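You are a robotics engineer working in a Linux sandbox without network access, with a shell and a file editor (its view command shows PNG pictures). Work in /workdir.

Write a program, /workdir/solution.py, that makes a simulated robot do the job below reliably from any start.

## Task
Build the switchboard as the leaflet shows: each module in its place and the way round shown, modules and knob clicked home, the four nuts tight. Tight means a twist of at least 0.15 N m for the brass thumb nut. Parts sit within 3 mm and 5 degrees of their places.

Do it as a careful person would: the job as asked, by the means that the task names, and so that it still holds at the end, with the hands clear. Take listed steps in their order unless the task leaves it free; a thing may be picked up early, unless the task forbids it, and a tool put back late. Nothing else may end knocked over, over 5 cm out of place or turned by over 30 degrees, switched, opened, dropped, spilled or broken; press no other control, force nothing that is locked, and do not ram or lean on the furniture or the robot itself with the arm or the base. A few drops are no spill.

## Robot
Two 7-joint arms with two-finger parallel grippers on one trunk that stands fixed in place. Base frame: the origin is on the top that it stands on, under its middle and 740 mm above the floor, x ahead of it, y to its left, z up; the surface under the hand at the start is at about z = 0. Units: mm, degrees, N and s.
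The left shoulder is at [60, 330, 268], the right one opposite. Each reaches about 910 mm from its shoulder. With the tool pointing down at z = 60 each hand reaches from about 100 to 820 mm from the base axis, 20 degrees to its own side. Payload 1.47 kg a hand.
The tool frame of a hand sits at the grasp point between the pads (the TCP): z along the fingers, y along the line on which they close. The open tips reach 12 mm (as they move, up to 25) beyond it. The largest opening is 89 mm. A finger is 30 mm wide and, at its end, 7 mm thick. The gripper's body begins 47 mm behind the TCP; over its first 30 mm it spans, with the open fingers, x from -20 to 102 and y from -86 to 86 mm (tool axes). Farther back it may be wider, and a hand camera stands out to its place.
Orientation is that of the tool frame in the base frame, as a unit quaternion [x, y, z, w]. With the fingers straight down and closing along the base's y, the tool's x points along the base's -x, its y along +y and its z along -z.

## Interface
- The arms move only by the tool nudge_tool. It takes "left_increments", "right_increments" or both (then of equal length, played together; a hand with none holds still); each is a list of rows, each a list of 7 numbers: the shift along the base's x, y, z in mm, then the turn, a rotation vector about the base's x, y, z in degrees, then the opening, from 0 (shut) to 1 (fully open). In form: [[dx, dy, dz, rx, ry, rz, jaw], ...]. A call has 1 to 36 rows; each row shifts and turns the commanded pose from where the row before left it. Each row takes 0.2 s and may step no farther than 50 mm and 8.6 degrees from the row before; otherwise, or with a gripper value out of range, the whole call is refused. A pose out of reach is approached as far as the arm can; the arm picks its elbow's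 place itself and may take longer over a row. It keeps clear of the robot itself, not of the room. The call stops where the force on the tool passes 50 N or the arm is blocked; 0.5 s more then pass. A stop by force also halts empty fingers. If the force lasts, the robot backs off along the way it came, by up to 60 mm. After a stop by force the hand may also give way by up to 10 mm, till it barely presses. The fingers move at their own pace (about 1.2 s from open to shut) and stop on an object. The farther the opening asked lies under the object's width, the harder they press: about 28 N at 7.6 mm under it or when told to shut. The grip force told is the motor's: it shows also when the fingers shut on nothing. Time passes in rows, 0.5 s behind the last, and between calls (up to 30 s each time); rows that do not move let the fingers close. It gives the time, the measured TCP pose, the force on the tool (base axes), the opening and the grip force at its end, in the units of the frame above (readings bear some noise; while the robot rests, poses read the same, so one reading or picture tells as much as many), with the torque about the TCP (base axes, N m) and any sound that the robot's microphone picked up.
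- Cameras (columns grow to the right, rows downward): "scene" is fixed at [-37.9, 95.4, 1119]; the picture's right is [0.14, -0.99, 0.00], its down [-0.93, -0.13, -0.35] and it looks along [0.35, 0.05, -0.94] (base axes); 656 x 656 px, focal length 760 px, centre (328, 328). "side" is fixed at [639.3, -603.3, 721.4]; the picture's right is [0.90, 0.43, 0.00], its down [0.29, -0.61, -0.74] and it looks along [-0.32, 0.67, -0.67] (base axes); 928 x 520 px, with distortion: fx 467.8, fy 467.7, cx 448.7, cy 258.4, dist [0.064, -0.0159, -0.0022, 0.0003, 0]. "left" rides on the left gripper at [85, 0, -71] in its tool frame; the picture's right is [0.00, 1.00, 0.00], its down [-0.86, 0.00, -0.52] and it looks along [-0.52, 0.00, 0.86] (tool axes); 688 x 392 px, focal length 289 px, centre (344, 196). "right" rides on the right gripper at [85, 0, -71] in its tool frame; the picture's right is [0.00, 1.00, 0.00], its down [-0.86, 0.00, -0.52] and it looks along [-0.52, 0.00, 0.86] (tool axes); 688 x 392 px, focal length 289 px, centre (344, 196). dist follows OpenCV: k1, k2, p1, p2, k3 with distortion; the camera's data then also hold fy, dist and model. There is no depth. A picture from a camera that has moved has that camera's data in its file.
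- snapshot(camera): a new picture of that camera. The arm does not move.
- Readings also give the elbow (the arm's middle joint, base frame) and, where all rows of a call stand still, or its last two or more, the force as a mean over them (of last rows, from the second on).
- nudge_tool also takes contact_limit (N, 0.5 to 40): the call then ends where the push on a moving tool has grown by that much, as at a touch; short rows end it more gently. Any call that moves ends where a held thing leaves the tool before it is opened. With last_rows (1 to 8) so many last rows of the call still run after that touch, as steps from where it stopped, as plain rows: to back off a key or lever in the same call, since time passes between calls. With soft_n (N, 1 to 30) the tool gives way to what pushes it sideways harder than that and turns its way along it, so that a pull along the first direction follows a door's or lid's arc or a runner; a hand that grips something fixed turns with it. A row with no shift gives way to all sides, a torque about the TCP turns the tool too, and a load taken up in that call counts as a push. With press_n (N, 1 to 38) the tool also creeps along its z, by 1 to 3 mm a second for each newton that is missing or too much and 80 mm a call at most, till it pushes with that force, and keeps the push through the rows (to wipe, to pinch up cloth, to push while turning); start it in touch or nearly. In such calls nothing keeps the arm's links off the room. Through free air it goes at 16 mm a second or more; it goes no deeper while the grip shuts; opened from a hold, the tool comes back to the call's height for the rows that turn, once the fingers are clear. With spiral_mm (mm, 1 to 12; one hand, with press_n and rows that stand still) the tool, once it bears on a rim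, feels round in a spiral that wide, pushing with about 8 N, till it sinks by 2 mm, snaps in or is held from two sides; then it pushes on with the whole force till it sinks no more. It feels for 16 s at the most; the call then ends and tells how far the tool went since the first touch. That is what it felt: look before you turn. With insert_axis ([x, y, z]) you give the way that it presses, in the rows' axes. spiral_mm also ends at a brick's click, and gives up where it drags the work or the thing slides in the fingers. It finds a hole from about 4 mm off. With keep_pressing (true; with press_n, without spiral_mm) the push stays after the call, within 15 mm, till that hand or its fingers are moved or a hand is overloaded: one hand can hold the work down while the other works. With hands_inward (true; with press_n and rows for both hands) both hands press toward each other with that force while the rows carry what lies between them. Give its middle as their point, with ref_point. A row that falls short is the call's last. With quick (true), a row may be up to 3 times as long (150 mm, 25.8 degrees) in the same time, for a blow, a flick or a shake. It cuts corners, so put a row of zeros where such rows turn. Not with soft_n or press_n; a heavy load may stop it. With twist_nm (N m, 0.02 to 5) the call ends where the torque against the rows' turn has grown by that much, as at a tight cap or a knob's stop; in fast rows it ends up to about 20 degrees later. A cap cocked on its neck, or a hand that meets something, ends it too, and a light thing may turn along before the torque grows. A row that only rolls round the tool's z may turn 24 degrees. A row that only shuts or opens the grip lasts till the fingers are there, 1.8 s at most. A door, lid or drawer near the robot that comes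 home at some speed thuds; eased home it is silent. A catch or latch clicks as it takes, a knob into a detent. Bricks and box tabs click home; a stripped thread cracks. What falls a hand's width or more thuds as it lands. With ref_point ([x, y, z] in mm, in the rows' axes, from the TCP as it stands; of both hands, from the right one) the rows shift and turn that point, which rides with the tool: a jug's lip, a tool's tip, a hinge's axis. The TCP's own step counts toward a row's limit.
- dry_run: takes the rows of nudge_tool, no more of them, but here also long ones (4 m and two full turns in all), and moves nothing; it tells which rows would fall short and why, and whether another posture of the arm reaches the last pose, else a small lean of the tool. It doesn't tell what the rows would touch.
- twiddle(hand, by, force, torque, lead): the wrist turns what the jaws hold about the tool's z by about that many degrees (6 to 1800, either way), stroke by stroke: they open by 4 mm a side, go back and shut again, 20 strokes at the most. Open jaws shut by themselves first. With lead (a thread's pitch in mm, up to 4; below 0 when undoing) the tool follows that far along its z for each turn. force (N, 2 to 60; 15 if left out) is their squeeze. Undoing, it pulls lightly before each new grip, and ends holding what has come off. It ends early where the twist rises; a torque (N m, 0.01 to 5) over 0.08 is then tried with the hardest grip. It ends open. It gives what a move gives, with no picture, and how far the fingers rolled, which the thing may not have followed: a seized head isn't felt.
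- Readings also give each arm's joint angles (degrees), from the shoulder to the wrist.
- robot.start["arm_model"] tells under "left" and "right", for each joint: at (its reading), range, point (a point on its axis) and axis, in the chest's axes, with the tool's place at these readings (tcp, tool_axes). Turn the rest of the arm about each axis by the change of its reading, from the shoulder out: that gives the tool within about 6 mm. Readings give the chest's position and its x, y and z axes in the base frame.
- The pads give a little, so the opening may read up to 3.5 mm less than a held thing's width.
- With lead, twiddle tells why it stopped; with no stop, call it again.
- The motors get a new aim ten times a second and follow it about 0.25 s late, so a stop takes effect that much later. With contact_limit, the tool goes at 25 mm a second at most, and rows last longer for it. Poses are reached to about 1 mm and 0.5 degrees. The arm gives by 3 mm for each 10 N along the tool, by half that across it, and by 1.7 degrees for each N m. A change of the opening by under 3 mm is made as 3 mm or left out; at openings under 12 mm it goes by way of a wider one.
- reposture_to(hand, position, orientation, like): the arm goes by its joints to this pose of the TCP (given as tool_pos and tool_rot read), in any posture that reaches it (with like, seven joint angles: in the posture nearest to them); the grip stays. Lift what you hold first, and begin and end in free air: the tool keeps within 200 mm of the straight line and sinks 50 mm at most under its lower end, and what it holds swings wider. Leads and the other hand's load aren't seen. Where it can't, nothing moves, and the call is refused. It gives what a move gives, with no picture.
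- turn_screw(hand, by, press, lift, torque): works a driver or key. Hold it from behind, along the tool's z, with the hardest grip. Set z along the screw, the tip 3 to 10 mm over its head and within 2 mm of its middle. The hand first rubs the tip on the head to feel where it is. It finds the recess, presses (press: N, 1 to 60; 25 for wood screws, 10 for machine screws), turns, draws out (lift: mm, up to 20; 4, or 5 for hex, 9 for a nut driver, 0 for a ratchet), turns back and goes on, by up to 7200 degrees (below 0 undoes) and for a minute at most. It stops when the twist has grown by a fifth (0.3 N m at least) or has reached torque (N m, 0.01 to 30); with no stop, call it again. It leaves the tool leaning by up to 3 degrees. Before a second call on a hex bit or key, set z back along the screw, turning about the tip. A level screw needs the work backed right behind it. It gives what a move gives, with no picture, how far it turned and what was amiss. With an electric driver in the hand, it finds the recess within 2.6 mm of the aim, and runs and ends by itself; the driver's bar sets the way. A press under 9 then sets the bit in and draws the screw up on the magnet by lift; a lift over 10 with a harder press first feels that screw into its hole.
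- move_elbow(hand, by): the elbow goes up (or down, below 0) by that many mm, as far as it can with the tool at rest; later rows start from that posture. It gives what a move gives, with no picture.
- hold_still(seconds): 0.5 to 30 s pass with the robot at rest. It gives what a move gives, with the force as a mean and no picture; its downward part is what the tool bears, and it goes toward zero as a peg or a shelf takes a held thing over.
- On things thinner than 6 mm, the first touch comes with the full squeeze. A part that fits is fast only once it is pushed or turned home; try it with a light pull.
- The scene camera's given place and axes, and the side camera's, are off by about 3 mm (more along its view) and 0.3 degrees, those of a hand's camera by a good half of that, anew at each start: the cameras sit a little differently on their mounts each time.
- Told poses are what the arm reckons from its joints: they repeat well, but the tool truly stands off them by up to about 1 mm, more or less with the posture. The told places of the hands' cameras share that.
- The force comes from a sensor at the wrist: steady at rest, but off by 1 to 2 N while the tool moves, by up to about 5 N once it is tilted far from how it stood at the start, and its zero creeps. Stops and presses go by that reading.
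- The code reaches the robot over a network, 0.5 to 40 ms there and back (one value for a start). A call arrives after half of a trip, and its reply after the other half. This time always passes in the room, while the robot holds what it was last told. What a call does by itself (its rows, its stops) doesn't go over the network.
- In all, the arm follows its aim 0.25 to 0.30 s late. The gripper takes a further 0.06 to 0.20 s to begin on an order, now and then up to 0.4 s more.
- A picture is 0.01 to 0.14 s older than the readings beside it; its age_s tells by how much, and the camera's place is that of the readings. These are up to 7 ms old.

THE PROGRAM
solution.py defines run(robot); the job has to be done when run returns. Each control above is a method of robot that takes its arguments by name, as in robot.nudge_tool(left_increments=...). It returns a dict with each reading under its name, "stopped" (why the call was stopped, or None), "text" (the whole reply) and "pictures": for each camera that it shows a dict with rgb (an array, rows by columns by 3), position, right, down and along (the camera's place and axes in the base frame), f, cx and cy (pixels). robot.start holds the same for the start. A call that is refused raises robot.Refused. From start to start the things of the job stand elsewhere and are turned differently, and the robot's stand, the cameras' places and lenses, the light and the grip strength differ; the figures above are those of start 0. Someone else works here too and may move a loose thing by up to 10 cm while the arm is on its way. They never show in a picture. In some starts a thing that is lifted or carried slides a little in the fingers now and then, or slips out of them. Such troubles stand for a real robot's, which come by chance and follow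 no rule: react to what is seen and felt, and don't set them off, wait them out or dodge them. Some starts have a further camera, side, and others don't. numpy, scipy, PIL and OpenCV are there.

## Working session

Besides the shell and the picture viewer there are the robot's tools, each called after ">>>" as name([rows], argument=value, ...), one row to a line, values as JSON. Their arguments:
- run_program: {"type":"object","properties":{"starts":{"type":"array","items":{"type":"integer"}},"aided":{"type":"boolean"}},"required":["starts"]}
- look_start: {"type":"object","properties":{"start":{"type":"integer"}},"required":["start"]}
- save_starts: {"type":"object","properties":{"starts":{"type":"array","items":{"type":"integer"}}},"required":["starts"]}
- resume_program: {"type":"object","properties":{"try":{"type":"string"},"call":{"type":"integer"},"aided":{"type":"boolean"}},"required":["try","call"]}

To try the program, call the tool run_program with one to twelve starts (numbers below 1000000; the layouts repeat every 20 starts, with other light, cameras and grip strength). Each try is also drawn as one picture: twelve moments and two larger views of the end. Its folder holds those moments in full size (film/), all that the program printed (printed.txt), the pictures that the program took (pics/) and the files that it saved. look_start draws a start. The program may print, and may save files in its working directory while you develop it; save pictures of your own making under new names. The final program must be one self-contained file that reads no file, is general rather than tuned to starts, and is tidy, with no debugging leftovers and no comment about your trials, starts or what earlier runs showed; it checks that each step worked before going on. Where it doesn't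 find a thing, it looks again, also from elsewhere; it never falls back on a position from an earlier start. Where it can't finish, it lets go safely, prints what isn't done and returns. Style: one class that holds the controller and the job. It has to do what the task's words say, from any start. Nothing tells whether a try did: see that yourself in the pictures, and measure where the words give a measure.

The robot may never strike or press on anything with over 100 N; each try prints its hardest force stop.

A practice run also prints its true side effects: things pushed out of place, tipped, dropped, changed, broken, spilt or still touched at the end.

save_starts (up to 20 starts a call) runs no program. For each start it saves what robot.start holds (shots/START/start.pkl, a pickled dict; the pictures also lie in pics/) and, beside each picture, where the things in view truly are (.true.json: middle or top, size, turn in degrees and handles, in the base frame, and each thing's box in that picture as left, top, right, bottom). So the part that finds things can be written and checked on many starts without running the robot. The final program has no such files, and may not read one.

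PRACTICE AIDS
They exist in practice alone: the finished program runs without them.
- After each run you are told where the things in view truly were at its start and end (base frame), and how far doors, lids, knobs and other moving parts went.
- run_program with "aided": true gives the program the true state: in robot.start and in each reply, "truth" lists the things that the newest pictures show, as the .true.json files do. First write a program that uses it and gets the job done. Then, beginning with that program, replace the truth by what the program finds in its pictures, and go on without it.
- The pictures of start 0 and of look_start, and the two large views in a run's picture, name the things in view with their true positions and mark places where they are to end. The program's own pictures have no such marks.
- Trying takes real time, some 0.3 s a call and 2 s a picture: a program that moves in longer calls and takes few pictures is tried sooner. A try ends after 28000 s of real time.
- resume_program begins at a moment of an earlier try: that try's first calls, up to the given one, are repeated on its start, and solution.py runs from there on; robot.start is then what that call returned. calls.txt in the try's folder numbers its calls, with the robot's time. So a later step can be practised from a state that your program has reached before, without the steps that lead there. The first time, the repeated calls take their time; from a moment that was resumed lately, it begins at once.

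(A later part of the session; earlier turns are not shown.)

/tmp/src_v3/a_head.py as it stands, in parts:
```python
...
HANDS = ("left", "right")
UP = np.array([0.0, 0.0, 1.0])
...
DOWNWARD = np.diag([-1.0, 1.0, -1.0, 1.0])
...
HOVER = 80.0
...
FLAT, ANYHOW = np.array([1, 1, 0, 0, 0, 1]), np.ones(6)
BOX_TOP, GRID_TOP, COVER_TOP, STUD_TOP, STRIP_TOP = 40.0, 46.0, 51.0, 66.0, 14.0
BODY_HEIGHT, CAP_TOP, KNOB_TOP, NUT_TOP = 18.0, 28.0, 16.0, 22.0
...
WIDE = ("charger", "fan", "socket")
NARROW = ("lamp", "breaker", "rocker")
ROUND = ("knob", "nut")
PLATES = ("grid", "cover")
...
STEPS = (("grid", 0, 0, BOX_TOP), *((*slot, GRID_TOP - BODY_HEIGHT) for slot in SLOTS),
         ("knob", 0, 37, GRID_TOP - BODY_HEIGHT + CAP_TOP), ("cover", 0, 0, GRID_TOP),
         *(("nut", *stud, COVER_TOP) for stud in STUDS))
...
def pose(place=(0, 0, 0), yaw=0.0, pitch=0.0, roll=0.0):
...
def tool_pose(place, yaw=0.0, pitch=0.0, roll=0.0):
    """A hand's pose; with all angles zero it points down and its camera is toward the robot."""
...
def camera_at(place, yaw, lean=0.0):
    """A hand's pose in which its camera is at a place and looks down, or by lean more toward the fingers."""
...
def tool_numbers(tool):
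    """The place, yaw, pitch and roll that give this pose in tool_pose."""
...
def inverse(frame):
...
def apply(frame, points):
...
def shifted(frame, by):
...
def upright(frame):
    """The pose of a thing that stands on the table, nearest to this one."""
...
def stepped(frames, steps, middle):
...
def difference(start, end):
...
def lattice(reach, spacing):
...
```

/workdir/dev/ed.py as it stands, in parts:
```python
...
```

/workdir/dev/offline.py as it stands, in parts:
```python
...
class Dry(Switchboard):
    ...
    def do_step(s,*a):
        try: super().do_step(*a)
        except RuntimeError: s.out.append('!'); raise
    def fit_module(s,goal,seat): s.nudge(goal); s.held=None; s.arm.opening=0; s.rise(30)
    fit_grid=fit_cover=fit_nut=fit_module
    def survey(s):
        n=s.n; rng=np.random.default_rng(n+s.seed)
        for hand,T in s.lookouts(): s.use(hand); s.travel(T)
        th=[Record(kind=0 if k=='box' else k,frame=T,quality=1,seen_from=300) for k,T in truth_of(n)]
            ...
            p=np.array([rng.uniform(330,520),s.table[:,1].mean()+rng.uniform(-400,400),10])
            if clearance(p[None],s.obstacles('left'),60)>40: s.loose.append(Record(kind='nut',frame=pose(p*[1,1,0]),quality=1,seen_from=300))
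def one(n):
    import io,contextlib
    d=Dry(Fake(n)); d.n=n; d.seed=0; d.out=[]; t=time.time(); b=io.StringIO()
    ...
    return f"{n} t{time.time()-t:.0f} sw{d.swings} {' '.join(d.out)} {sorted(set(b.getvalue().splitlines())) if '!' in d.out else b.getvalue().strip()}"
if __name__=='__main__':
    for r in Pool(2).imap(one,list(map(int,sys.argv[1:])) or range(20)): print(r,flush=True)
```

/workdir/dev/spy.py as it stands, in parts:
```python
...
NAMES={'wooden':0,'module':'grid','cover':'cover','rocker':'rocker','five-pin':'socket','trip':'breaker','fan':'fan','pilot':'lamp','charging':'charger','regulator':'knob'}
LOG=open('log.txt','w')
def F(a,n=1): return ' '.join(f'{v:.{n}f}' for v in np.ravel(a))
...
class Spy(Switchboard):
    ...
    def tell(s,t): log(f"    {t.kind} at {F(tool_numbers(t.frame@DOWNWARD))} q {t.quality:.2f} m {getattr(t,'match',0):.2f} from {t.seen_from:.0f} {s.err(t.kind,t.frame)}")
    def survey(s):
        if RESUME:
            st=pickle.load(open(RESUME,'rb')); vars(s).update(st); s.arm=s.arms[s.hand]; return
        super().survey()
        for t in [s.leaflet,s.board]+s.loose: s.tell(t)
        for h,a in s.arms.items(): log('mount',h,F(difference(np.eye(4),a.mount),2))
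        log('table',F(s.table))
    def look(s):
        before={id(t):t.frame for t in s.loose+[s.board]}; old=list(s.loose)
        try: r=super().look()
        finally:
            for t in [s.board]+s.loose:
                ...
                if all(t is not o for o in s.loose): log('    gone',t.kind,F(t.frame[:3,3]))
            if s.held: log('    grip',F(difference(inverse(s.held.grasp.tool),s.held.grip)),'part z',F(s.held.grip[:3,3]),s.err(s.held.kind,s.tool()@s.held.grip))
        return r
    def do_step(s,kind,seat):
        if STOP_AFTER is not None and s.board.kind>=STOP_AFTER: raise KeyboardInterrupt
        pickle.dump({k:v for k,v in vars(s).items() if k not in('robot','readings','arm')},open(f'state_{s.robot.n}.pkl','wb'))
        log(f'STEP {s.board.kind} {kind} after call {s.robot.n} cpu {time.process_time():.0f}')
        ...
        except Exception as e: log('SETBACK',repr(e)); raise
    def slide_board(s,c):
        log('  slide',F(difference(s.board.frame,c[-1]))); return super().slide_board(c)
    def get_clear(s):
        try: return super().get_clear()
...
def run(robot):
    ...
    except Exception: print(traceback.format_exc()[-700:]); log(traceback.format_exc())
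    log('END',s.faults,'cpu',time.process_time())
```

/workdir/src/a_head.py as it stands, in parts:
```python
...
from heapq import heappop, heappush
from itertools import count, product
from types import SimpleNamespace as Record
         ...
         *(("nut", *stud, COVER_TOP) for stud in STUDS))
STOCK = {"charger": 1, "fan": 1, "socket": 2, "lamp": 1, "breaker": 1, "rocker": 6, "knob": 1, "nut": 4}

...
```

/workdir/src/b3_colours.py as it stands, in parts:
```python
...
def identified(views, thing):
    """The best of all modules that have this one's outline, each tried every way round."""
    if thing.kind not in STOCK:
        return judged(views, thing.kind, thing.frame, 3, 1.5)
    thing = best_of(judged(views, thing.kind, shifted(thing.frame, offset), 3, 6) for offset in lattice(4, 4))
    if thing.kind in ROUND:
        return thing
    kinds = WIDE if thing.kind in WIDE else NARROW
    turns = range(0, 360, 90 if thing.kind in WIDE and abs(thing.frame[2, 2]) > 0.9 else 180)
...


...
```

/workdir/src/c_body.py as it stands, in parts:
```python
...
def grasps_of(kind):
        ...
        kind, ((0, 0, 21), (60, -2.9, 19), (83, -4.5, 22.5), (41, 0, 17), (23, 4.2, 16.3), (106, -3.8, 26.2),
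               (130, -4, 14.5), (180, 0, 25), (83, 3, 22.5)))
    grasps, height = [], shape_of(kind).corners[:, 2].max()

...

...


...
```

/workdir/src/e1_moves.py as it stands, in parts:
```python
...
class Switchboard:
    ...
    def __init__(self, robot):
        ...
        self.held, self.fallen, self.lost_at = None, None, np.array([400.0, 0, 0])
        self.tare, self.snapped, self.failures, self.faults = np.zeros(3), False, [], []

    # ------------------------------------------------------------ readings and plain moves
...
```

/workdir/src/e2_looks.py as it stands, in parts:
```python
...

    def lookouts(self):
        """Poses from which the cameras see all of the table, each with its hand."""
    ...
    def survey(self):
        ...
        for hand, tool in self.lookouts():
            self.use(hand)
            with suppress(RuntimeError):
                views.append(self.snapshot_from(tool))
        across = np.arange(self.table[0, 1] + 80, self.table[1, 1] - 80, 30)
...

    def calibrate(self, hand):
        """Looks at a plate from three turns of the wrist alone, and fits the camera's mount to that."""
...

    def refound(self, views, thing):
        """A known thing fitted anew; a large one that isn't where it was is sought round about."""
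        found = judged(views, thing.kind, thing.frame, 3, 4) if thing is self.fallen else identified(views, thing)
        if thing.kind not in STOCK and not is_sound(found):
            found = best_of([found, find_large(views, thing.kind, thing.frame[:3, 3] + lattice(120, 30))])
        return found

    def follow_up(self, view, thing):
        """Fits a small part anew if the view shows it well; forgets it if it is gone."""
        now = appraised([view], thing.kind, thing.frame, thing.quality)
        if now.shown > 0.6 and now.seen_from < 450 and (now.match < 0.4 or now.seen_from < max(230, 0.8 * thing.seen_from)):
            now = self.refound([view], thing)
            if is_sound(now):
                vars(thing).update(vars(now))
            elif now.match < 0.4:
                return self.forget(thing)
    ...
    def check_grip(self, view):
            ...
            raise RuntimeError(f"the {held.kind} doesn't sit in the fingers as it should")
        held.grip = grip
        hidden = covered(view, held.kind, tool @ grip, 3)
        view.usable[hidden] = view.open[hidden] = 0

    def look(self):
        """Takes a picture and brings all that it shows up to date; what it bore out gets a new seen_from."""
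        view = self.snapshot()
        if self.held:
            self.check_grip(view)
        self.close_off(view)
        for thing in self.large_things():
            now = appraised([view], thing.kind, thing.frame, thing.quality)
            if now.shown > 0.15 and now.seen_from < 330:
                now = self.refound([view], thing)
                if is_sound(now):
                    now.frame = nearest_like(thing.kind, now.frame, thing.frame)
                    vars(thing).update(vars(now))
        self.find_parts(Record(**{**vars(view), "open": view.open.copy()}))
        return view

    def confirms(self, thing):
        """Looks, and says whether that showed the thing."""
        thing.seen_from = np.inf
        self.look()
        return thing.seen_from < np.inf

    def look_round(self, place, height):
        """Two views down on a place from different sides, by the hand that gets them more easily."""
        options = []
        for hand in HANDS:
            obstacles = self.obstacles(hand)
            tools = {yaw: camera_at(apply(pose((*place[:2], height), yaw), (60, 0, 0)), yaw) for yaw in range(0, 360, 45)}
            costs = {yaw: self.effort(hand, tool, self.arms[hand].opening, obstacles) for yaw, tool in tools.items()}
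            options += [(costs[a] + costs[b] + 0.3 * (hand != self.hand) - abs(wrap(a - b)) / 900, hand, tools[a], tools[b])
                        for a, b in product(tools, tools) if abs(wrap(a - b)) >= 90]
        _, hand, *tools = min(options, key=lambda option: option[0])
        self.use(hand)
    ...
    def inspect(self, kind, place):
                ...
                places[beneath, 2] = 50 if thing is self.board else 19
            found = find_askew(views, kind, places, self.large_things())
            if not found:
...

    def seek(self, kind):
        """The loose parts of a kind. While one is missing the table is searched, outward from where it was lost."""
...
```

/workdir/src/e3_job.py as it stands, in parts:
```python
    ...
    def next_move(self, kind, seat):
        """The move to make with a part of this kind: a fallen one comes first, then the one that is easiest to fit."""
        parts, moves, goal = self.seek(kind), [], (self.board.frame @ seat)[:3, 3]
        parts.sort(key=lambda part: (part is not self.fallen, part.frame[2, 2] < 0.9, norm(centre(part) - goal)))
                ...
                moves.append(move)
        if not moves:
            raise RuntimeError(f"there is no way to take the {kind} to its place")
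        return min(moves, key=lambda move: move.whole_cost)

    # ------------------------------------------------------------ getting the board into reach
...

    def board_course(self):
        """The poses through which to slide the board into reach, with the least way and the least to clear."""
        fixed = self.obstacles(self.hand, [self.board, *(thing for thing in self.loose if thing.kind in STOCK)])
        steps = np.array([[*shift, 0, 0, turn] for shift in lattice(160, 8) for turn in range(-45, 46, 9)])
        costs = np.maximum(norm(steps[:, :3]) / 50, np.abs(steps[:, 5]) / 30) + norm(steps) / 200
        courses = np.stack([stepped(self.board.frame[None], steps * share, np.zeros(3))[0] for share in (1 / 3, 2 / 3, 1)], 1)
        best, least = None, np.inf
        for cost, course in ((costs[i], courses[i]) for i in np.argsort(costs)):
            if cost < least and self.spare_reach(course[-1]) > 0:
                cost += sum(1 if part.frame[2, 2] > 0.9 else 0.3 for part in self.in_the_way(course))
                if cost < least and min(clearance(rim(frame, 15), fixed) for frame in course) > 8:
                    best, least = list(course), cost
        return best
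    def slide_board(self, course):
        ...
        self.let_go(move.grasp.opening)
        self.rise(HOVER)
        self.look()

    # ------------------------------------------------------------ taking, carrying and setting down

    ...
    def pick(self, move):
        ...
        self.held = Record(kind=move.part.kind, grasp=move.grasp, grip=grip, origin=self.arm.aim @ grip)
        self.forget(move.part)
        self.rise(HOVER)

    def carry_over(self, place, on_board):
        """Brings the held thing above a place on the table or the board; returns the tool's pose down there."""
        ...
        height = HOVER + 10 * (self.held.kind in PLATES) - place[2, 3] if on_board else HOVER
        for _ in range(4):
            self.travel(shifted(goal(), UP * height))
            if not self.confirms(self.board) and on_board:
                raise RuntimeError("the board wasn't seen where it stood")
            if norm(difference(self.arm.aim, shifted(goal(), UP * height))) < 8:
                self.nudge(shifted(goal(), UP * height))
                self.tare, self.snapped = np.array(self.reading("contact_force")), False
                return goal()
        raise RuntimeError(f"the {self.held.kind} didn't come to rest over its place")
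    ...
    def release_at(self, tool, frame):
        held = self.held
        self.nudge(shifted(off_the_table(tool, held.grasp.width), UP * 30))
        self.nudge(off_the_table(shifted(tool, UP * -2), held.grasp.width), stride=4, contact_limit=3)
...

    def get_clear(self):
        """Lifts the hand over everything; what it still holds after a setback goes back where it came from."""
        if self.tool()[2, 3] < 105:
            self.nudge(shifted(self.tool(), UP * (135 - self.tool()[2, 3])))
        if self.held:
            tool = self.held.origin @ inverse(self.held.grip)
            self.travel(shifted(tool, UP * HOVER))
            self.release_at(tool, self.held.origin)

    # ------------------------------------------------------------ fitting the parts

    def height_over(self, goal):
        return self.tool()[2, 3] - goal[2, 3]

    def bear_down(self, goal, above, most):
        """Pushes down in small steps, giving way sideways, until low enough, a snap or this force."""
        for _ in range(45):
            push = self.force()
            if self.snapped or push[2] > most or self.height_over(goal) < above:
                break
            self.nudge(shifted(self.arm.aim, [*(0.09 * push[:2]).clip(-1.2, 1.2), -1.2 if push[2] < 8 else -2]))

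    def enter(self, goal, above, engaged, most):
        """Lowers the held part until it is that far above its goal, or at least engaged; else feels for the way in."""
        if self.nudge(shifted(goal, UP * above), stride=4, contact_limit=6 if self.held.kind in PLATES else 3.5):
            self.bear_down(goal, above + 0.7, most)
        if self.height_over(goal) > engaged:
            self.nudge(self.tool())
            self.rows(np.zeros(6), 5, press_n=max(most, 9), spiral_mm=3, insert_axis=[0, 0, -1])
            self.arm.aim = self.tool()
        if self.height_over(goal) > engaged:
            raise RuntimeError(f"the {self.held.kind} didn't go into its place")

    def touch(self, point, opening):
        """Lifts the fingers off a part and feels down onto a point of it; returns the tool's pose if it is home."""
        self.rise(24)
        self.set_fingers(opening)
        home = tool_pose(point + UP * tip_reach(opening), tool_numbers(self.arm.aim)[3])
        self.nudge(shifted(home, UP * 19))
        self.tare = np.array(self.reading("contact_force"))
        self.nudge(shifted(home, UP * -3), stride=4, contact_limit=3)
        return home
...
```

View /workdir/pics/a.png

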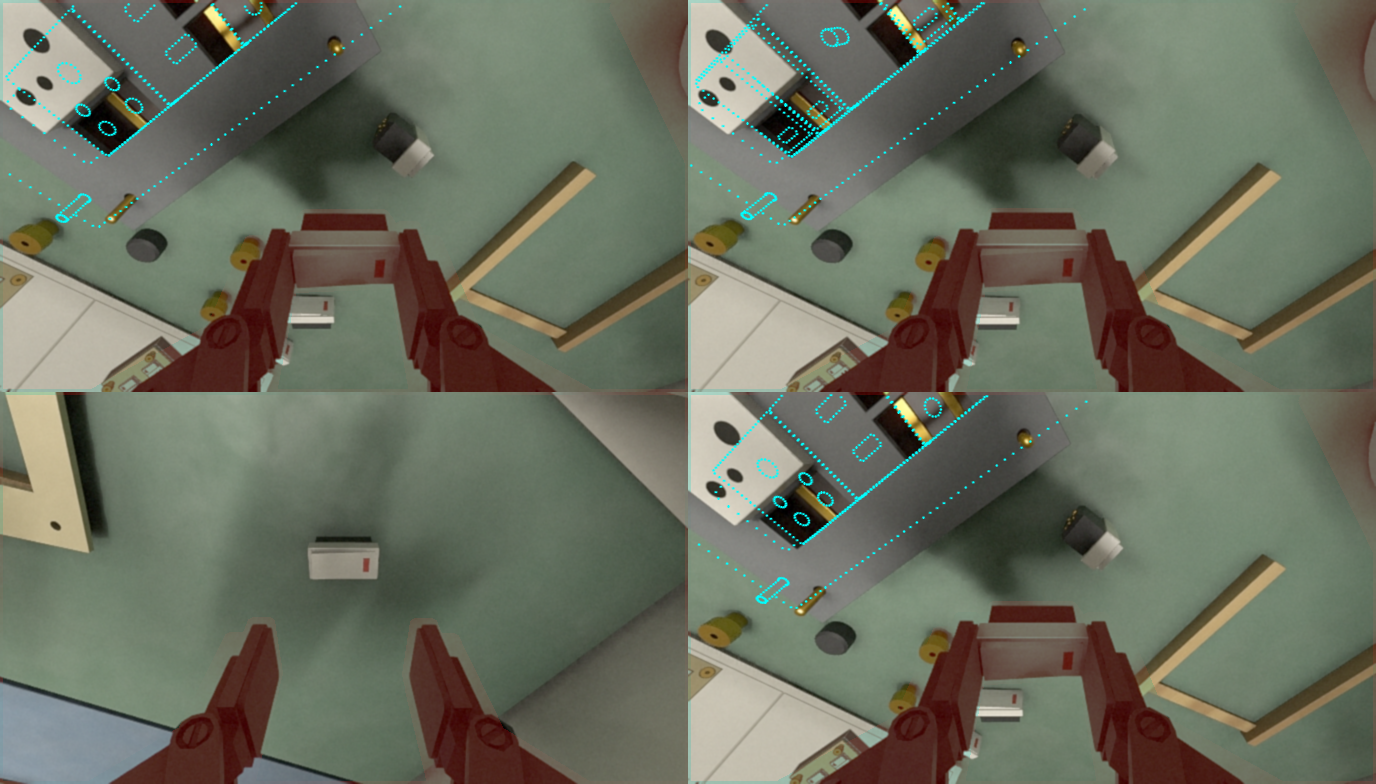

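```bash
cd /workdir/dev; python3 - <<'E'
from ed import sub
sub('b3_colours','''    if thing.kind not in STOCK:
        return judged(views, thing.kind, thing.frame, 3, 1.5)
''','''    kinds = WIDE if''','''    thing = best_of(judged(views, thing.kind, shifted(thing.frame, offset), 3, 6 if thing.kind in STOCK else 1.5)
                    for offset in lattice(4, 4))
    if thing.kind not in WIDE + NARROW:
        return thing
''')
sub('a_head','''STOCK = {''','''# For each kind: how far above its seat the hand lowers it, from where on it is surely on its way in,
# the most force for that, and how far the fingers then open.
INSERTION = {"grid": (-2, 2.5, 12, 46), "cover": (14, 16, 8, 36), "knob": (1, 8, 19, 35), "nut": (2, 9, 4, 31),
             **dict.fromkeys(WIDE + NARROW, (6.5, 14.5, 14, 54))}
STOCK = {''')
sub('e1_moves','''        self.tare, self.snapped, self.failures, self.faults = np.zeros(3), False, [], []
''','''        self.tare, self.snapped, self.level_board = np.zeros(3), False, None
        self.doubts, self.failures, self.faults = 0, [], []
''')
sub('e2_looks','    def lookouts','    def calibrate','''    def lookouts(self, height):
        """Poses from which the cameras see all of the table, each with its hand."""
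        right, left = self.table[:, 1]
        for hand, outer, inner in (("left", left - 220, 60), ("right", right + 220, -60)):
            inner += (left + right) / 2
            for x, y, lean in ((490, outer, 0), (430, outer, 19), (430, inner, 19), (490, inner, 0)):
                yield hand, camera_at((x, y, height), 180, lean)

    def survey(self, heights):
        """Finds everything on the table from the next of these heights, and how the cameras sit on their mounts."""
        views = []
        for hand, tool in self.lookouts(next(heights)):
            self.use(hand)
            with suppress(RuntimeError):
                views.append(self.snapshot_from(tool))
        across = np.arange(self.table[0, 1] + 80, self.table[1, 1] - 80, 30)
        self.leaflet = find_large(views, "leaflet", list(product(range(450, 680, 25), across, [0])), [0])
        for view in views:
            self.close_off(view)
        found = [find_large(views, kind, list(product(range(100, 600, 30), across, [height])))
                 for kind, height in ((0, 0), ("grid", STRIP_TOP), ("cover", STRIP_TOP))]
        if any(thing.quality < 0.18 or thing.match < 0.4 for thing in found):
            raise RuntimeError("the box and the plates weren't all seen")
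        self.board, *self.loose = found
        self.stands = [plate.frame for plate in self.loose]
        for hand in reversed(HANDS):
            self.calibrate(hand)
        for view in views:
            view.camera = view.camera @ self.arms[view.hand].mount
            self.find_parts(view)
        return True

''')
sub('e2_looks','''        self.use(hand)
        base, obstacles, options = self.arm.foot, self.obstacles(hand), []
''','''        self.use(hand)
        base, obstacles, options, self.arm.mount = self.arm.foot, self.obstacles(hand), [], np.eye(4)
''')
sub('e2_looks','    def refound','    def follow_up','''    def refound(self, views, thing):
        """A known thing fitted anew; a large one that isn't where it was is sought round about, level or tilted."""
        if thing is self.fallen:
            return judged(views, thing.kind, thing.frame, 3, 4)
        found = identified(views, thing)
        if thing.kind in ROUND:
            return best_of([found, recognise(views, centre(thing), [thing.kind])])
        for freedom in (FLAT, ANYHOW) if thing.kind not in STOCK else ():
            if not is_sound(found):
                moved_to = find_large(views, thing.kind, upright(thing.frame)[:3, 3] + UP * STRIP_TOP * (thing.kind in PLATES)
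                                      + lattice(120, 30), freedom=freedom)
                found = moved_to if moved_to.shown > 0.5 and moved_to.quality > 0.35 else found
        return found

''')
sub('e2_looks','''        held.grip = grip
        hidden =''','    def look_round','''        held.grip = grip

    def look(self, measure=True):
        """Takes a picture and brings all that it shows up to date; what it bore out gets a new seen_from."""
        view = self.snapshot()
        if self.held:
            if measure:
                self.check_grip(view)
            hidden = covered(view, self.held.kind, self.tool() @ self.held.grip, 3)
            view.usable[hidden] = view.open[hidden] = 0
        self.close_off(view)
        for thing in self.large_things():
            now = appraised([view], thing.kind, thing.frame, thing.quality)
            if now.pixels > 12000 and (thing.seen_from == np.inf and now.seen_from < 330 or now.shown > 0.5 and now.match < 0.3):
                found = self.refound([view], thing)
                if is_sound(found):
                    found.frame = nearest_like(thing.kind, found.frame, thing.frame)
                vars(thing).update(vars(found) if is_sound(found) else {"match": now.match})
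        self.find_parts(Record(**{**vars(view), "open": view.open.copy()}))
        return view

    def confirms(self, thing, measure=True):
        """Looks, and says whether that showed the thing."""
        thing.seen_from = np.inf
        self.look(measure)
        return thing.seen_from < np.inf

    def follow_board(self):
        """Makes sure, with a part lowered to it, that the board hasn't been moved away meanwhile."""
        before = Record(**vars(self.board))
        if not self.confirms(self.board, False) and self.board.match > 0.12:
            self.board.seen_from = before.seen_from
        if self.board.seen_from == np.inf or norm(difference(before.frame, self.board.frame)) > 12:
            raise RuntimeError("the board has been moved")

''')
sub('e2_looks','''            found = find_askew''','''            found = find_askew''')
sub('e2_looks','    def seek(','''    def dropped_in(self, kind, seat):
        """The pose on the board of a part that was lost over its place and sits in it, if one does."""
        goal = self.board.frame @ seat
        if not self.is_missing(kind) or norm((self.lost_at - goal[:3, 3])[:2]) > 45:
            return None
        views, engaged = list(self.look_round(goal[:3, 3], 220)), INSERTION[kind][1]
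        goals = [self.board.frame @ seat @ pose(yaw=turn) for turn in ((0, 180) if kind == "grid" else (0,))]
        found = best_of(judged(views, kind, shifted(goal, UP * engaged * share), 1.5, 2, ANYHOW)
                        for goal, share in product(goals, (0.1, 0.4, 0.7)))
        for goal in goals if is_sound(found) and found.match > 0.4 else ():
            offset = difference(goal, nearest_like(kind, found.frame, goal))
            if norm(offset[:2]) < 3 and -3 < offset[2] < engaged and norm(offset[3:5]) < 10 and abs(offset[5]) < 16:
                return inverse(self.board.frame) @ goal
        return None

    def find_board(self):
        """Looks round the board's last place, and farther and farther from it, until it is seen."""
        for offset in sorted(lattice(100, 100), key=norm):
            with suppress(RuntimeError, self.robot.Refused):
                if any(self.board.seen_from < np.inf for _ in self.look_round(self.board.frame[:3, 3] + offset, 290)):
                    return
        raise RuntimeError("the board wasn't found")

    def seek(''')

sub('e3_job','''    def board_course(self):
        """The poses through which to slide the board into reach, with the least way and the least to clear."""
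''','''    def board_course(self):
        """The poses through which to slide the board into reach, with the least way and the least to clear.

        A board that has been put down on top of something goes back to where it last stood level.
        """
        if self.board.frame[2, 2] < np.cos(np.radians(2)):
            back = difference(upright(self.board.frame), self.level_board)
            return [*stepped(self.board.frame[None], np.outer((1 / 3, 2 / 3, 1), back), np.zeros(3))[0], self.level_board]
        self.level_board = upright(self.board.frame)
        if self.spare_reach(self.board.frame) > -10:
            return None
''')
sub('e3_job','''        self.rise(HOVER)
        self.look()

    # ---''','''        self.rise(HOVER)
        self.confirms(self.board)

    # ---''')
sub('e3_job','''        self.forget(move.part)
        self.rise(HOVER)
''','''        self.snapped, self.doubts = False, 0
        self.forget(move.part)
        self.rise(HOVER)
''')
sub('e3_job','''            if not self.confirms(self.board) and on_board:
                raise RuntimeError("the board wasn't seen where it stood")
''','''            if not on_board:
                self.look()
            elif not self.confirms(self.board):
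                raise RuntimeError("the board wasn't seen where it stood")
''')
sub('e3_job','''                self.tare, self.snapped = np.array(self.reading("contact_force")), False
''','''                self.tare = np.array(self.reading("contact_force"))
''')
sub('e3_job','    def get_clear',None,'''    def get_clear(self):
        """Lifts the hand over everything; what it still holds goes back where it came from, or else straight down."""
        if self.tool()[2, 3] < 105:
            self.nudge(shifted(self.tool(), UP * (135 - self.tool()[2, 3])))
        if self.held:
            with suppress(RuntimeError, self.robot.Refused):
                self.travel(shifted(self.held.origin @ inverse(self.held.grip), UP * HOVER))
        if self.held:
            frame = self.tool() @ self.held.grip
            drop = UP * (self.held.origin[2, 3] - frame[2, 3])
            self.release_at(shifted(self.tool(), drop), shifted(frame, drop))

    # ------------------------------------------------------------ fitting the parts

    def height_over(self, goal):
        return self.tool()[2, 3] - goal[2, 3]

    def bear_down(self, goal, above, most):
        """Pushes down in small steps, until low enough, a snap or this force.

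        The hand gives way sideways, and draws in toward its arm's foot as the arm bends outward under the load.
        """
        inward = unit((self.arm.foot - goal[:3, 3])[:2])
        for _ in range(45):
            push = self.force()
            if self.snapped or push[2] > most or self.height_over(goal) < above:
                break
            down = 2 if 8 < push[2] < 30 else 1.2
            aside = (0.11 * push[:2]).clip(-1.2, 1.2) + 0.2 * down * inward * (push[2] > 5)
            self.nudge(shifted(self.arm.aim, [*aside, -down]))

    def insert(self, place):
        """Lowers the held part into its place on the board, feeling for the way in if need be, and lets it go."""
        kind, goal = self.held.kind, self.carry_over(place, True)
        above, engaged, most, opening = INSERTION[kind]
        touched = self.nudge(shifted(goal, UP * above), stride=4, contact_limit=6 if kind in PLATES else 3.5)
        self.follow_board()
        if touched:
            self.bear_down(goal, above + 0.7, most)
        if self.height_over(goal) > engaged:
            self.nudge(self.tool())
            self.rows(np.zeros(6), 5, press_n=max(most, 9), spiral_mm=3, insert_axis=[0, 0, -1])
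            self.arm.aim = self.tool()
            self.follow_board()
        if self.height_over(goal) > engaged:
            raise RuntimeError(f"the {kind} didn't go into its place")
        self.lost_at = goal[:3, 3]
        self.let_go(opening)

    def reach_for(self, kind, place):
        """Brings a hand over a part that sits in its place, and round it if it is a nut."""
        frame = self.board.frame @ place
        steps = [Record(stage="fit", hand=hand, grasp=grasp, frame=frame)
                 for hand, grasp in product(HANDS, grasps_of(kind)) if grasp.fits]
        step = min(steps, key=lambda step: self.grasp_effort(step, kind, self.obstacles(step.hand, [self.board])))
        self.use(step.hand)
        self.set_fingers(step.grasp.opening)
        self.travel(shifted(frame @ step.grasp.tool, UP * 50))
        if kind == "nut":
            self.nudge(shifted(frame @ step.grasp.tool, UP * 4), stride=4, contact_limit=4)

    def touch(self, point, opening):
        """Lifts the fingers off a part and feels down onto a point of it; returns the tool's pose if it is home."""
        self.rise(24)
        self.set_fingers(opening)
        home = tool_pose(point + UP * tip_reach(opening), tool_numbers(self.arm.aim)[3])
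        self.nudge(shifted(home, UP * 19))
        self.tare = np.array(self.reading("contact_force"))
        if not self.nudge(shifted(home, UP * -5), stride=4, contact_limit=3) or self.height_over(home) > 16:
            raise RuntimeError("the part isn't felt in its place")
        return home

    def click_home(self, kind, seat):
        """Presses a module or the knob home with the fingertips, astride what stands out of its face."""
        top = {"knob": KNOB_TOP, "rocker": 30.5}.get(kind, CAP_TOP)
        beside = [x - seat[0, 3] for other, x, y, _ in STEPS[:self.board.kind] if other in NARROW and y == seat[1, 3]]
        aside = -4 * sum(np.sign(gap) for gap in beside if abs(gap) < 25)
        for along in (0, 3, -3):
            home = self.touch(apply(self.board.frame @ seat, (aside, along, top)), {"fan": 20, "lamp": 22, "breaker": 33}.get(kind, 0))
            unloaded = self.arm.aim
            self.bear_down(home, -3, 41)
            height = self.height_over(home)
            self.nudge(unloaded)
            if self.snapped and height < 2:
                return True
        return False

    def lay_flat(self, kind, seat):
        """Feels whether a plate has slid all the way down its studs, and helps it if it hasn't."""
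        for _ in range(3):
            home = self.touch(apply(self.board.frame, (0, 0, GRID_TOP if kind == "grid" else COVER_TOP)), 0)
            if self.height_over(home) < 1.8:
                return True
            self.rows(np.zeros(6), 5, press_n=12, spiral_mm=2)
            self.arm.aim = self.tool()
        return False

    def screw_down(self, kind, seat):
        """Turns the nut between the fingers until it is tight, and feels whether it is down on the cover."""
        start = self.arm.aim
        stroke = max(30, self.free_roll(self.hand, start, self.obstacles(self.hand, [self.board])))
        for _ in range(3300 // stroke):
            tight = "rose to the torque" in self.command("twiddle", hand=self.hand, by=stroke, lead=0.8, torque=0.2)
            self.arm.aim, self.arm.opening = self.tool(), 31
            if tight:
                self.set_fingers(36)
                return self.height_over(self.touch(apply(self.board.frame @ seat, UP * NUT_TOP), 0)) < 2
            back = wrap(tool_numbers(start)[3] - tool_numbers(self.arm.aim)[3])
            self.rows([0, 0, 0, *(self.arm.aim[:3, 2] * -back)], int(abs(back) / 22) + 1)
            self.arm.aim = self.tool()
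        return False

    # ------------------------------------------------------------ the job

    def do_step(self, kind, seat):
        """Makes one move toward fitting a part of this kind, and says whether it is fitted."""
        if self.board.seen_from < np.inf and (place := self.dropped_in(kind, seat)) is not None:
            self.reach_for(kind, place)
        elif self.board.seen_from == np.inf:
            return self.find_board()
        elif course := self.board_course():
            return self.slide_board(course)
        else:
            move = self.next_move(kind, seat)
            place = pose(seat[:3, 3], round(heading((inverse(self.board.frame) @ move.frame)[:, 0]) / 30) * 30)
            self.pick(move)
            if move.stage == "put":
                return self.set_down(move.frame)
            self.insert(place)
        if not (self.lay_flat if kind in PLATES else self.screw_down if kind == "nut" else self.click_home)(kind, seat):
            self.doubts += 1
            if self.doubts < 3:
                raise RuntimeError(f"the {kind} didn't go home")
            self.faults.append(f"a {kind} isn't home")
        if kind == "grid":
            self.board.frame = self.board.frame @ shifted(place, -place[:3, 3])
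        self.board.kind += 1
        return True

    def persist(self, action, *arguments):
        """Repeats an action, each time with the hand free and clear, until it says that it is done."""
        self.failures = []
        for _ in range(24):
            try:
                self.get_clear()
                if action(*arguments):
                    return True
            except (RuntimeError, self.robot.Refused) as setback:
                print(f"Trying again: {setback}.")
        return False

    def build(self):
        if not self.persist(self.survey, cycle((300, 350, 270))):
            self.faults.append("the box and the plates weren't found, so nothing is fitted")
        for kind, *place in STEPS if not self.faults else ():
            if not self.persist(self.do_step, kind, pose(place)):
                self.faults.append(f"the {kind} and the parts after it aren't fitted")
                break
        for finish in (self.get_clear, self.park):
            with suppress(RuntimeError, self.robot.Refused):
                finish()
        print("Not done: " + "; ".join(self.faults) + "." if self.faults else "The switchboard is built.")


def run(robot):
    Switchboard(robot).build()
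''')
sub('a_head','from itertools import count, product','from itertools import count, cycle, product')
sub('e3_job','''        for _ in range(4):
            self.travel(shifted(goal(), UP * height))''','''        for _ in range(4):
            self.travel(shifted(goal(), UP * height))''')
E
grep -n "def inspect" -A22 ../src/e2_looks.py | head -5
```

```text
202:    def inspect(self, kind, place):
203-        """Looks round a place for a missing part; if it isn't flat on the table, then lying anyhow, far and near."""
204-        for height, reach in ((280, 150), (220, 20)):
205-            views = []
206-            for view in self.look_round(place, height):
```

```bash
cd /workdir/dev; python3 - <<'E'
from ed import sub
sub('e2_looks','''        base, obstacles, options, self.arm.mount = self.arm.foot, self.obstacles(hand), [], np.eye(4)
''','''        base, obstacles, options = self.arm.foot, self.obstacles(hand), []
''')
sub('e2_looks','''            self.use(hand)
            with suppress(RuntimeError):
                views.append''','''            self.use(hand)
            self.arm.mount = np.eye(4)
            with suppress(RuntimeError):
                views.append''')
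sub('e2_looks','''(thing.seen_from == np.inf and now.seen_from < 330 or now.shown > 0.5 and now.match < 0.3)''','''(now.seen_from < min(330, 0.85 * thing.seen_from) or now.shown > 0.5 and now.match < 0.3)''')
sub('e3_job','''        self.level_board = upright(self.board.frame)
''','''        self.board.frame = self.level_board = upright(self.board.frame)
''')
sub('e3_job','''        self.snapped, self.doubts = False, 0
''','')
sub('e3_job','''        self.board.kind += 1
''','''        self.board.kind, self.snapped, self.doubts = self.board.kind + 1, False, 0
''')
sub('e3_job','''        if self.board.seen_from < np.inf and (place''','''        elif course :=''','''        if self.board.seen_from == np.inf:
            return self.find_board()
        if (place := self.dropped_in(kind, seat)) is not None:
            self.reach_for(kind, place)
''')
sub('e3_job','''held.grasp.width), UP * 30))''','''held.grasp.width), UP * 30), contact_limit=8)''')
# spy
sub('./spy.py','''    def survey(s):''','''        for t in [s.leaflet''','''    def survey(s,h):
        if RESUME:
            st=pickle.load(open(RESUME,'rb')); vars(s).update(dict(level_board=None,doubts=0),**st); s.arm=s.arms[s.hand]; s.arm.aim=s.tool(); return True
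        super().survey(h)
''')
sub('./spy.py',"        log('table',F(s.table))\n","        log('table',F(s.table)); return True\n")
sub('./spy.py','''    def look(s):
''','''        finally:''','''    def state(s): return {k:v for k,v in vars(s).items() if k not in('robot','readings','arm')}
    def look(s,measure=True):
        before={id(t):t.frame for t in s.loose+[s.board]}; old=list(s.loose)
        LOOKS[s.robot.n+1]=pickle.dumps({**s.state(),'readings':{k:v for k,v in s.readings.items() if k.startswith(HANDS)}})
        try: r=super().look(measure)
''')
sub('./spy.py',"            if s.held: log('    grip'","            if not measure: log('    close: m',round(s.board.match,2),'seen' if s.board.seen_from<np.inf else 'UNSEEN')\n            elif s.held: log('    grip'")
sub('./spy.py',"pickle.dump({k:v for k,v in vars(s).items() if k not in('robot','readings','arm')},","pickle.dump(s.state(),")
sub('./spy.py',"LOG=open","LOOKS={}\nLOG=open")
sub('./spy.py',"    def slide_board(s,c):","""    def dropped_in(s,k,seat):
        r=super().dropped_in(k,seat)
        if r is not None: log('  DROPPED IN')
        return r
    def inspect(s,k,place):
        log('  inspect',k,F(place,0)); f=s.fallen; super().inspect(k,place)
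        if s.fallen is not f: log('  FALLEN'); s.tell(s.fallen)
    def slide_board(s,c):""")
sub('./spy.py',"    if RESUME:\n        st=pickle.load(open('/workdir/shots/0/start.pkl','rb')); s=Spy.__new__(Spy); s.robot=Wrap(robot); s.readings=robot.start\n","    if RESUME:\n        s=Spy.__new__(Spy); s.robot=Wrap(robot); s.readings=robot.start; s.survey(None); s.held=None\n")
sub('./spy.py',"    log('END'","    pickle.dump(LOOKS,open('looks.pkl','wb'))\n    log('END'")
# offline
sub('./offline.py','''    def look(s):''','''    def look(s,measure=True):''')
sub('./offline.py','''        try: super().do_step(*a)''','''        try: return super().do_step(*a)''')
sub('./offline.py','''    def fit_module''','''        n=s.n''','''    def follow_board(s): pass
    def click_home(s,kind,seat): s.arm.opening=0; s.rise(30); return True
    lay_flat=screw_down=click_home
    def height_over(s,g): return 0
    def survey(s,h):
''')
sub('./offline.py','s.lookouts():','s.lookouts(300):')
sub('./offline.py','''frame=pose(p*[1,1,0]),quality=1,seen_from=300))
''','''frame=pose(p*[1,1,0]),quality=1,seen_from=300))
        return True
''')
E
cat > drops.py <<'E'
"""random drops: can the planner deal with them?"""
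from offline import *
def trial(a):
    n,seed=a; rng=np.random.default_rng(seed*20+n); d=Dry(Fake(n)); d.n=n; d.seed=0; d.out=[]; d.survey(None)
    kind=rng.choice(['nut','nut','knob','rocker','rocker','socket','fan','lamp','breaker']); num=[k for k,*_ in STEPS].index(kind)
    if (c:=d.board_course()): d.board.frame=c[-1]
    for k,*_ in STEPS[:num]: p=d.parts(k)[0]; d.forget(p)
    d.loose=[t for t in d.loose if distance(footprint(d.board.frame),centre(t)[None])[0]>25]; d.board.kind=num
    if d.parts(kind): d.forget(d.parts(kind)[0])
    ri=rng.integers(len(rests_of(kind))); rest=rests_of(kind)[ri]; obs=d.obstacles('left')
    while 1:
        p=d.board.frame[:3,3]+[*rng.uniform(-230,230,2),0]; T=pose(p,rng.uniform(0,360))@rest
        gap=clearance(apply(T,shape_of(kind).faces[:,:3]),obs,60)
        if 0<gap<50 and p[0]>150 and distance(footprint(d.board.frame),p[None])[0]>0: break
    part=Record(kind=kind,frame=T,quality=1,seen_from=100); d.loose.append(part); t=time.time()
    m=d.plan(part,pose(STEPS[num][1:]))
    return f"{n},{seed} {kind} rest {ri} at {p[:2].round()} gap {gap:.0f} board {distance(footprint(d.board.frame),p[None])[0]:.0f} t {time.time()-t:.0f} "+(f"cost {m.whole_cost:.1f}" if m else 'NONE')
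if __name__=='__main__':
    R=list(Pool(2).imap(trial,list(product(range(20),range(int(sys.argv[1]))))))
    print(len(R),'trials'); print('\n'.join(r for r in R if 'NONE' in r)); print('slow',sum(int(r.split(' t ')[1].split()[0])>8 for r in R))
E
time OMP_NUM_THREADS=1 python3 drops.py 5
```

```text
100 trials
1,3 rocker rest 2 at [476. 264.] gap 0 board 22 t 0 NONE
1,4 nut rest 1 at [218. 375.] gap 10 board 146 t 0 NONE
2,1 fan rest 2 at [441. -26.] gap 1 board 162 t 3 NONE
4,1 rocker rest 1 at [377.  49.] gap 6 board 27 t 0 NONE
6,0 rocker rest 3 at [171. 418.] gap 10 board 115 t 0 NONE
6,1 lamp rest 2 at [255.  58.] gap 43 board 136 t 4 NONE
6,4 breaker rest 3 at [228. 310.] gap 10 board 32 t 0 NONE
7,2 nut rest 2 at [389. 136.] gap 5 board 16 t 1 NONE
7,3 lamp rest 2 at [205. -37.] gap 32 board 64 t 4 NONE
8,1 socket rest 5 at [192. 224.] gap 14 board 38 t 0 NONE
8,3 rocker rest 2 at [431. 158.] gap 14 board 90 t 5 NONE
10,2 lamp rest 4 at [154. 183.] gap 20 board 40 t 0 NONE
10,3 socket rest 2 at [417. -35.] gap 3 board 119 t 4 NONE
10,4 socket rest 2 at [184. -19.] gap 1 board 27 t 4 NONE
11,0 nut rest 0 at [169. 404.] gap 10 board 118 t 0 NONE
11,3 breaker rest 1 at [194. 249.] gap 36 board 58 t 0 NONE
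12,4 rocker rest 3 at [249. 315.] gap 10 board 35 t 0 NONE
13,0 breaker rest 5 at [217. 368.] gap 34 board 53 t 0 NONE
13,1 lamp rest 2 at [347. 412.] gap 46 board 63 t 3 NONE
13,3 lamp rest 2 at [164. 382.] gap 24 board 108 t 0 NONE
14,0 nut rest 3 at [421. 218.] gap 1 board 15 t 0 NONE
15,3 socket rest 1 at [162. 209.] gap 26 board 48 t 0 NONE
17,0 fan rest 5 at [179. 243.] gap 12 board 37 t 0 NONE
18,1 knob rest 1 at [187. 314.] gap 49 board 63 t 0 NONE
18,3 fan rest 2 at [493. 221.] gap 27 board 83 t 3 NONE
19,0 socket rest 2 at [ 452. -314.] gap 18 board 141 t 2 NONE
19,4 breaker rest 3 at [ 210. -212.] gap 7 board 32 t 0 NONE
slow 0
real	1m52.367s
user	3m27.525s
sys	0m1.876s
```

```bash
cd /workdir/dev; python3 - <<'E'
from ed import sub
sub('c_body','(130, -4, 14.5), (180, 0, 25)','(120, -4, 13.5), (180, 0, 25)')
sub('e3_job','''        """The move to make with a part of this kind: a fallen one comes first, then the one that is easiest to fit."""
''','''        """The move to make with a part of this kind, if any: a fallen one comes first, then the easiest to fit."""
''')
sub('e3_job','''        if not moves:
            raise RuntimeError(f"there is no way to take the {kind} to its place")
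        return min(moves, key=lambda move: move.whole_cost)
''','''        return min(moves, key=lambda move: move.whole_cost, default=None)

    def pinches(self, part):
        """Ways to get a part between the fingers from all sides, whether or not its faces suit them; easiest first."""
        points, options = apply(part.frame, shape_of(part.kind).corners) - centre(part), []
        for hand in HANDS:
            obstacles = self.obstacles(hand, [part])
            for yaw, lean, aside in product(range(0, 360, 15), (0, -15, -30, 30), (0, -12, 12)):
                tips = tool_pose(centre(part) - UP * 4, yaw, lean)
                across = points @ tips[:3, 1]
                opening = round(np.ptp(across)) + 8
                tool = off_the_table(tips @ pose((aside, across.min() + np.ptp(across) / 2, -tip_reach(opening))), opening)
                cost = self.effort(hand, tool, opening, obstacles) + abs(aside) / 20 + abs(lean) / 40 + opening / 100
                options.append(Record(hand=hand, tool=tool, opening=opening, cost=cost))
        return sorted((pinch for pinch in options if pinch.cost < np.inf), key=lambda pinch: pinch.cost)

    def way_out(self, part):
        """A pinch, and the level shift with it that takes a hemmed-in part farthest into the open."""
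        points, feet = apply(part.frame, shape_of(part.kind).faces[:150, :3]), np.array([arm.foot for arm in self.arms.values()])
        for pinch in self.pinches(part)[:12] if part.kind in STOCK else ():
            obstacles = self.obstacles(pinch.hand, [part])
            least = min(2, clearance(points, obstacles) - 1)
            for shift in sorted(lattice(70, 35), key=lambda shift: norm(shift) / 20 - min(
                    clearance(points + shift, obstacles, 50), norm(centre(part) + shift - feet).min() - 200)):
                if norm(shift) and all(clearance(points + share * shift, obstacles) > least and self.effort(
                        pinch.hand, shifted(pinch.tool, share * shift), pinch.opening, obstacles) < np.inf for share in (0.3, 0.6, 1)):
                    return pinch, shift
        raise RuntimeError(f"there is no way to take the {part.kind} to its place")
''')
sub('e3_job','''    def carry_over(''','''    def drag_out(self, part):
        """Draws a part that no grasp can take to where there is more room."""
        pinch, shift = self.way_out(part)
        self.use(pinch.hand)
        self.failures.append((self.hand, pinch.tool))
        self.set_fingers(pinch.opening)
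        self.travel(shifted(pinch.tool, UP * HOVER))
        place = centre(part)
        if self.confirms(part) and norm(centre(part) - place) < 4 and not self.nudge(pinch.tool, stride=5, contact_limit=6):
            self.set_fingers(0)
            self.nudge(shifted(pinch.tool, shift + UP * 2), stride=5, contact_limit=6)
            self.let_go(pinch.opening)
            self.rise(HOVER)
            place += shift
        self.forget(part)
        self.lost_at = place

    def carry_over(''')
sub('e3_job','''        else:
            move = self.next_move(kind, seat)
''','''        elif not (move := self.next_move(kind, seat)):
            return self.drag_out(self.parts(kind)[0])
        else:
''')
sub('./drops.py','''    return f"{n},{seed}''','''    note=''
    for _ in range(2):
        if m: break
        try: pinch,shift=d.way_out(part)
        except RuntimeError: note+=' STUCK'; break
        note+=f' drag {shift[:2]}'; part.frame=shifted(part.frame,shift); m=d.plan(part,pose(STEPS[num][1:]))
    return f"{n},{seed}''')
sub('./drops.py',"else 'NONE')","else 'NONE')+note")
sub('./drops.py',"print('slow'","print('dragged',sum('drag' in r for r in R),'slow'")
E
time OMP_NUM_THREADS=1 python3 drops.py 5
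```

```text
100 trials
7,2 nut rest 2 at [389. 136.] gap 5 board 16 t 3 NONE STUCK
12,4 rocker rest 3 at [249. 315.] gap 10 board 35 t 5 NONE drag [35. 35.] STUCK
13,3 lamp rest 2 at [164. 382.] gap 24 board 108 t 2 NONE STUCK
17,0 fan rest 5 at [179. 243.] gap 12 board 37 t 2 NONE STUCK
18,1 knob rest 1 at [187. 314.] gap 49 board 63 t 2 NONE STUCK
19,4 breaker rest 3 at [ 210. -212.] gap 7 board 32 t 5 NONE drag [-70.  35.] drag [ 70. -35.]
dragged 15 slow 0
real	2m30.309s
user	4m29.435s
sys	0m1.846s
```

```bash
cd /workdir/dev; cat > /tmp/q.py <<'E'
import sys; sys.path.insert(0,'/workdir/dev')
import drops
from offline import *
def w(s,part):
    P=s.pinches(part); print(len(P),[(p.hand,tool_numbers(p.tool).round(),round(p.cost,1)) for p in P[:3]], tool_numbers(s.board.frame@DOWNWARD).round(), apply(inverse(s.board.frame),centre(part)).round(), [(t.kind,centre(t).round()) for t in s.loose if norm(centre(t)-centre(part))<90])
    for st in stand_blocks(s.stands): print(round(distance(st,centre(part)[None])[0]),end=' ')
    raise RuntimeError
Dry.way_out=w
print(drops.trial((7,2)))
E
python3 /tmp/q.py; OMP_NUM_THREADS=1 python3 offline.py | sed -E 's/ [a-z]{3}[LR]1\.[0-4]//g; s/ [a-z]{3}[LR]~2\.[0-7]/ ~/g' | cut -c1-200
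```

```text
8 [('right', array([399., 130.,  30., 150.,  -0.,   0.]), np.float64(1.3)), ('right', array([399., 130.,  30., -30.,  -0.,   0.]), np.float64(1.3)), ('left', array([399., 130.,  30., 150.,  -0.,   0.]), np.float64(1.3))] [272. 152.   0.  51.  -0.   0.] [  61. -101.    9.] [('nut', array([415., 121.,  13.])), (np.str_('nut'), array([389., 136.,   9.]))]
393 270 233 242 247 335 400 256 7,2 nut rest 2 at [389. 136.] gap 5 board 16 t 3 NONE STUCK
0 t20 sw80 [43/-27] ~ [43/-27] ~ [43/-27] BOXl0.0 griL1.6 ~ breL~2.9 breL1.6 rocR1.6 ~ ~ rocL~2.8 rocL1.6 ~ rocL~3.3 ~ nutL1.7 The switchboard is built.
1 t38 sw85 [94/45] rocL~3.3 [94/45] rocL~4.5 [94/45] BOXl0.0 griL1.5 lamL~5.8 lamL~3.0 ~ breL1.5 rocL~2.8 ~ ~ ~ rocL~4.1 ~ The switchboard is built.
2 t15 sw85 [58/-18] ~ [58/-18] ~ [58/-18] BOXl0.1 griL1.7 socL1.7 socL1.7 lamL~3.3 ~ ~ ~ ~ ~ ~ ~ rocL1.6 rocL~3.7 ~ The switchboard is built.
3 t13 sw67 [56/27] ~ [56/27] BOXr0.0 ~ ~ ~ ~ ~ ~ ~ rocL~3.9 ~ ! ! ! ! ! ! ! ! ! ! ! ! ! ! ! ! ! ! ! ! ! ! ! ! ["Not done: the cover and the parts after it aren't fitted.", 'Trying again: there is no w
4 t9 sw79 [33/18] BOXr0.0 ~ ~ breL~3.4 ~ ~ ~ ~ ~ ~ ~ covR1.8 The switchboard is built.
5 t15 sw79 [58/-27] rocL~3.3 [58/-27] knoL~2.9 [58/-27] BOXl0.0 griL1.5 fanL1.6 ~ lamL1.5 breL~4.7 ~ rocL1.5 ~ ~ rocL~2.8 rocL1.6 ~ rocL~3.3 ~ knoL1.5 nutL1.7 The switchboard is built.
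6 t11 sw79 [97/-9] ~ [97/-9] ~ [97/-9] BOXl0.0 socL1.8 lamL~3.3 ~ ~ ~ ~ ~ ~ rocL~4.2 ~ rocL1.6 nutL1.8 nutL1.8 The switchboard is built.
7 t15 sw89 [75/-9] ~ [75/-9] BOXr0.0 griL2.1 ~ ~ breL1.6 ~ ~ ~ rocL~3.1 rocL1.6 rocR~3.2 rocR~3.7 ~ nutL1.8 The switchboard is built.
8 t21 sw88 [86/36] rocL~4.9 [86/36] ~ [86/36] BOXl0.0 ~ lamL~3.7 ~ ~ ~ rocL~2.8 rocL1.5 ~ ~ rocL~4.2 rocL~2.9 rocL1.6 The switchboard is built.
9 t11 sw74 [8/27] BOXr0.0 ~ ~ ~ ~ ~ ~ ~ rocL~3.5 ~ nutL1.6 The switchboard is built.
10 t16 sw85 [80/-36] ~ [80/-36] ~ [80/-36] BOXr0.0 ~ socL1.9 ~ ~ ~ ~ ~ rocR~3.6 ~ rocL~3.9 rocL~2.8 rocL1.5 nutL1.5 The switchboard is built.
11 t14 sw63 [24/-18] ~ [24/-18] BOXl0.0 fanL1.5 ~ breL~2.9 ~ rocL~3.0 rocL1.5 rocL~3.1 rocL1.6 rocL~3.8 rocL~2.8 rocL1.6 rocL~3.4 ~ ne 1770, in do_step
  File "<string>", line 1462, in next_move
  File "<string>", line 1359, in seek
  File "<string>", line 1315, in inspect
AttributeError: 'NoneType' object has no attribute 'open'
12 t14 sw81 [72/45] rocL~3.3 [72/45] ~ [72/45] BOXl0.0 griL1.7 ~ breL~2.8 breL1.6 rocL1.7 ~ rocR1.5 ~ rocL~3.0 rocL1.5 ~ rocL~3.3 ~ knoL1.6 The switchboard is built.
13 t11 sw82 [51/-18] ~ [51/-18] BOXr0.0 griL1.9 socR1.5 ~ lamL~2.9 lamL1.6 breL~3.0 breL1.5 rocL1.6 ~ ~ ~ ~ rocL~3.4 ~ knoL1.6 nutL1.6 nutL1.8 The switchboard is built.
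14 t13 sw85 [56/-27] ~ [56/-27] BOXl0.0 griL1.5 lamL~2.8 lamL1.6 breL~4.0 ~ breL1.5 ~ rocL~2.8 ~ rocL~2.8 rocL1.6 ~ rocL~3.3 ~ nutL1.7 The switchboard is built.
15 t14 sw79 [107/-36] ~ [107/-36] ~ [107/-36] BOXr0.0 ~ ~ ~ ~ rocL1.6 ~ rocR~4.0 ~ The switchboard is built.
16 t20 sw83 [25/-27] ~ [25/-27] BOXl0.0 griL1.6 ~ lamL1.5 breL~4.8 breL~2.9 breL1.5 ~ rocR1.5 rocL~2.8 rocR1.6 ~ rocL~3.5 ~ rocL~3.6 ~ knoL1.6 nutL1.6 nutL1.7 The switchboard is built.
17 t25 sw80 [43/-27] ~ [43/-27] BOXr0.0 griL1.7 breL~3.0 breL1.6 ~ ~ ~ rocL~3.0 rocL1.7 ~ rocL~3.7 ~ The switchboard is built.
18 t17 sw84 [72/-27] ~ [72/-27] ~ [72/-27] ~ [72/-27] BOXr0.1 griL1.7 socL1.7 socL1.7 ~ ~ ~ ~ ~ ~ rocL~3.3 rocL1.6 rocL~3.9 rocL~2.8 rocL1.6 nutL1.8 The switchboard is built.
19 t16 sw66 [68/-27] rocR~4.6 [68/-27] BOXr0.0 fanL1.6 ~ ~ ~ ~ ~ rocR1.6 rocR~3.2 rocR1.6 rocR~2.8 rocR~3.2 ~ ! ! ! ! ! ! ! ! ! ! ! ! ! ! ! ! ! ! ! ! ! ! ! ! ["Not done: the cover and the parts after 
```

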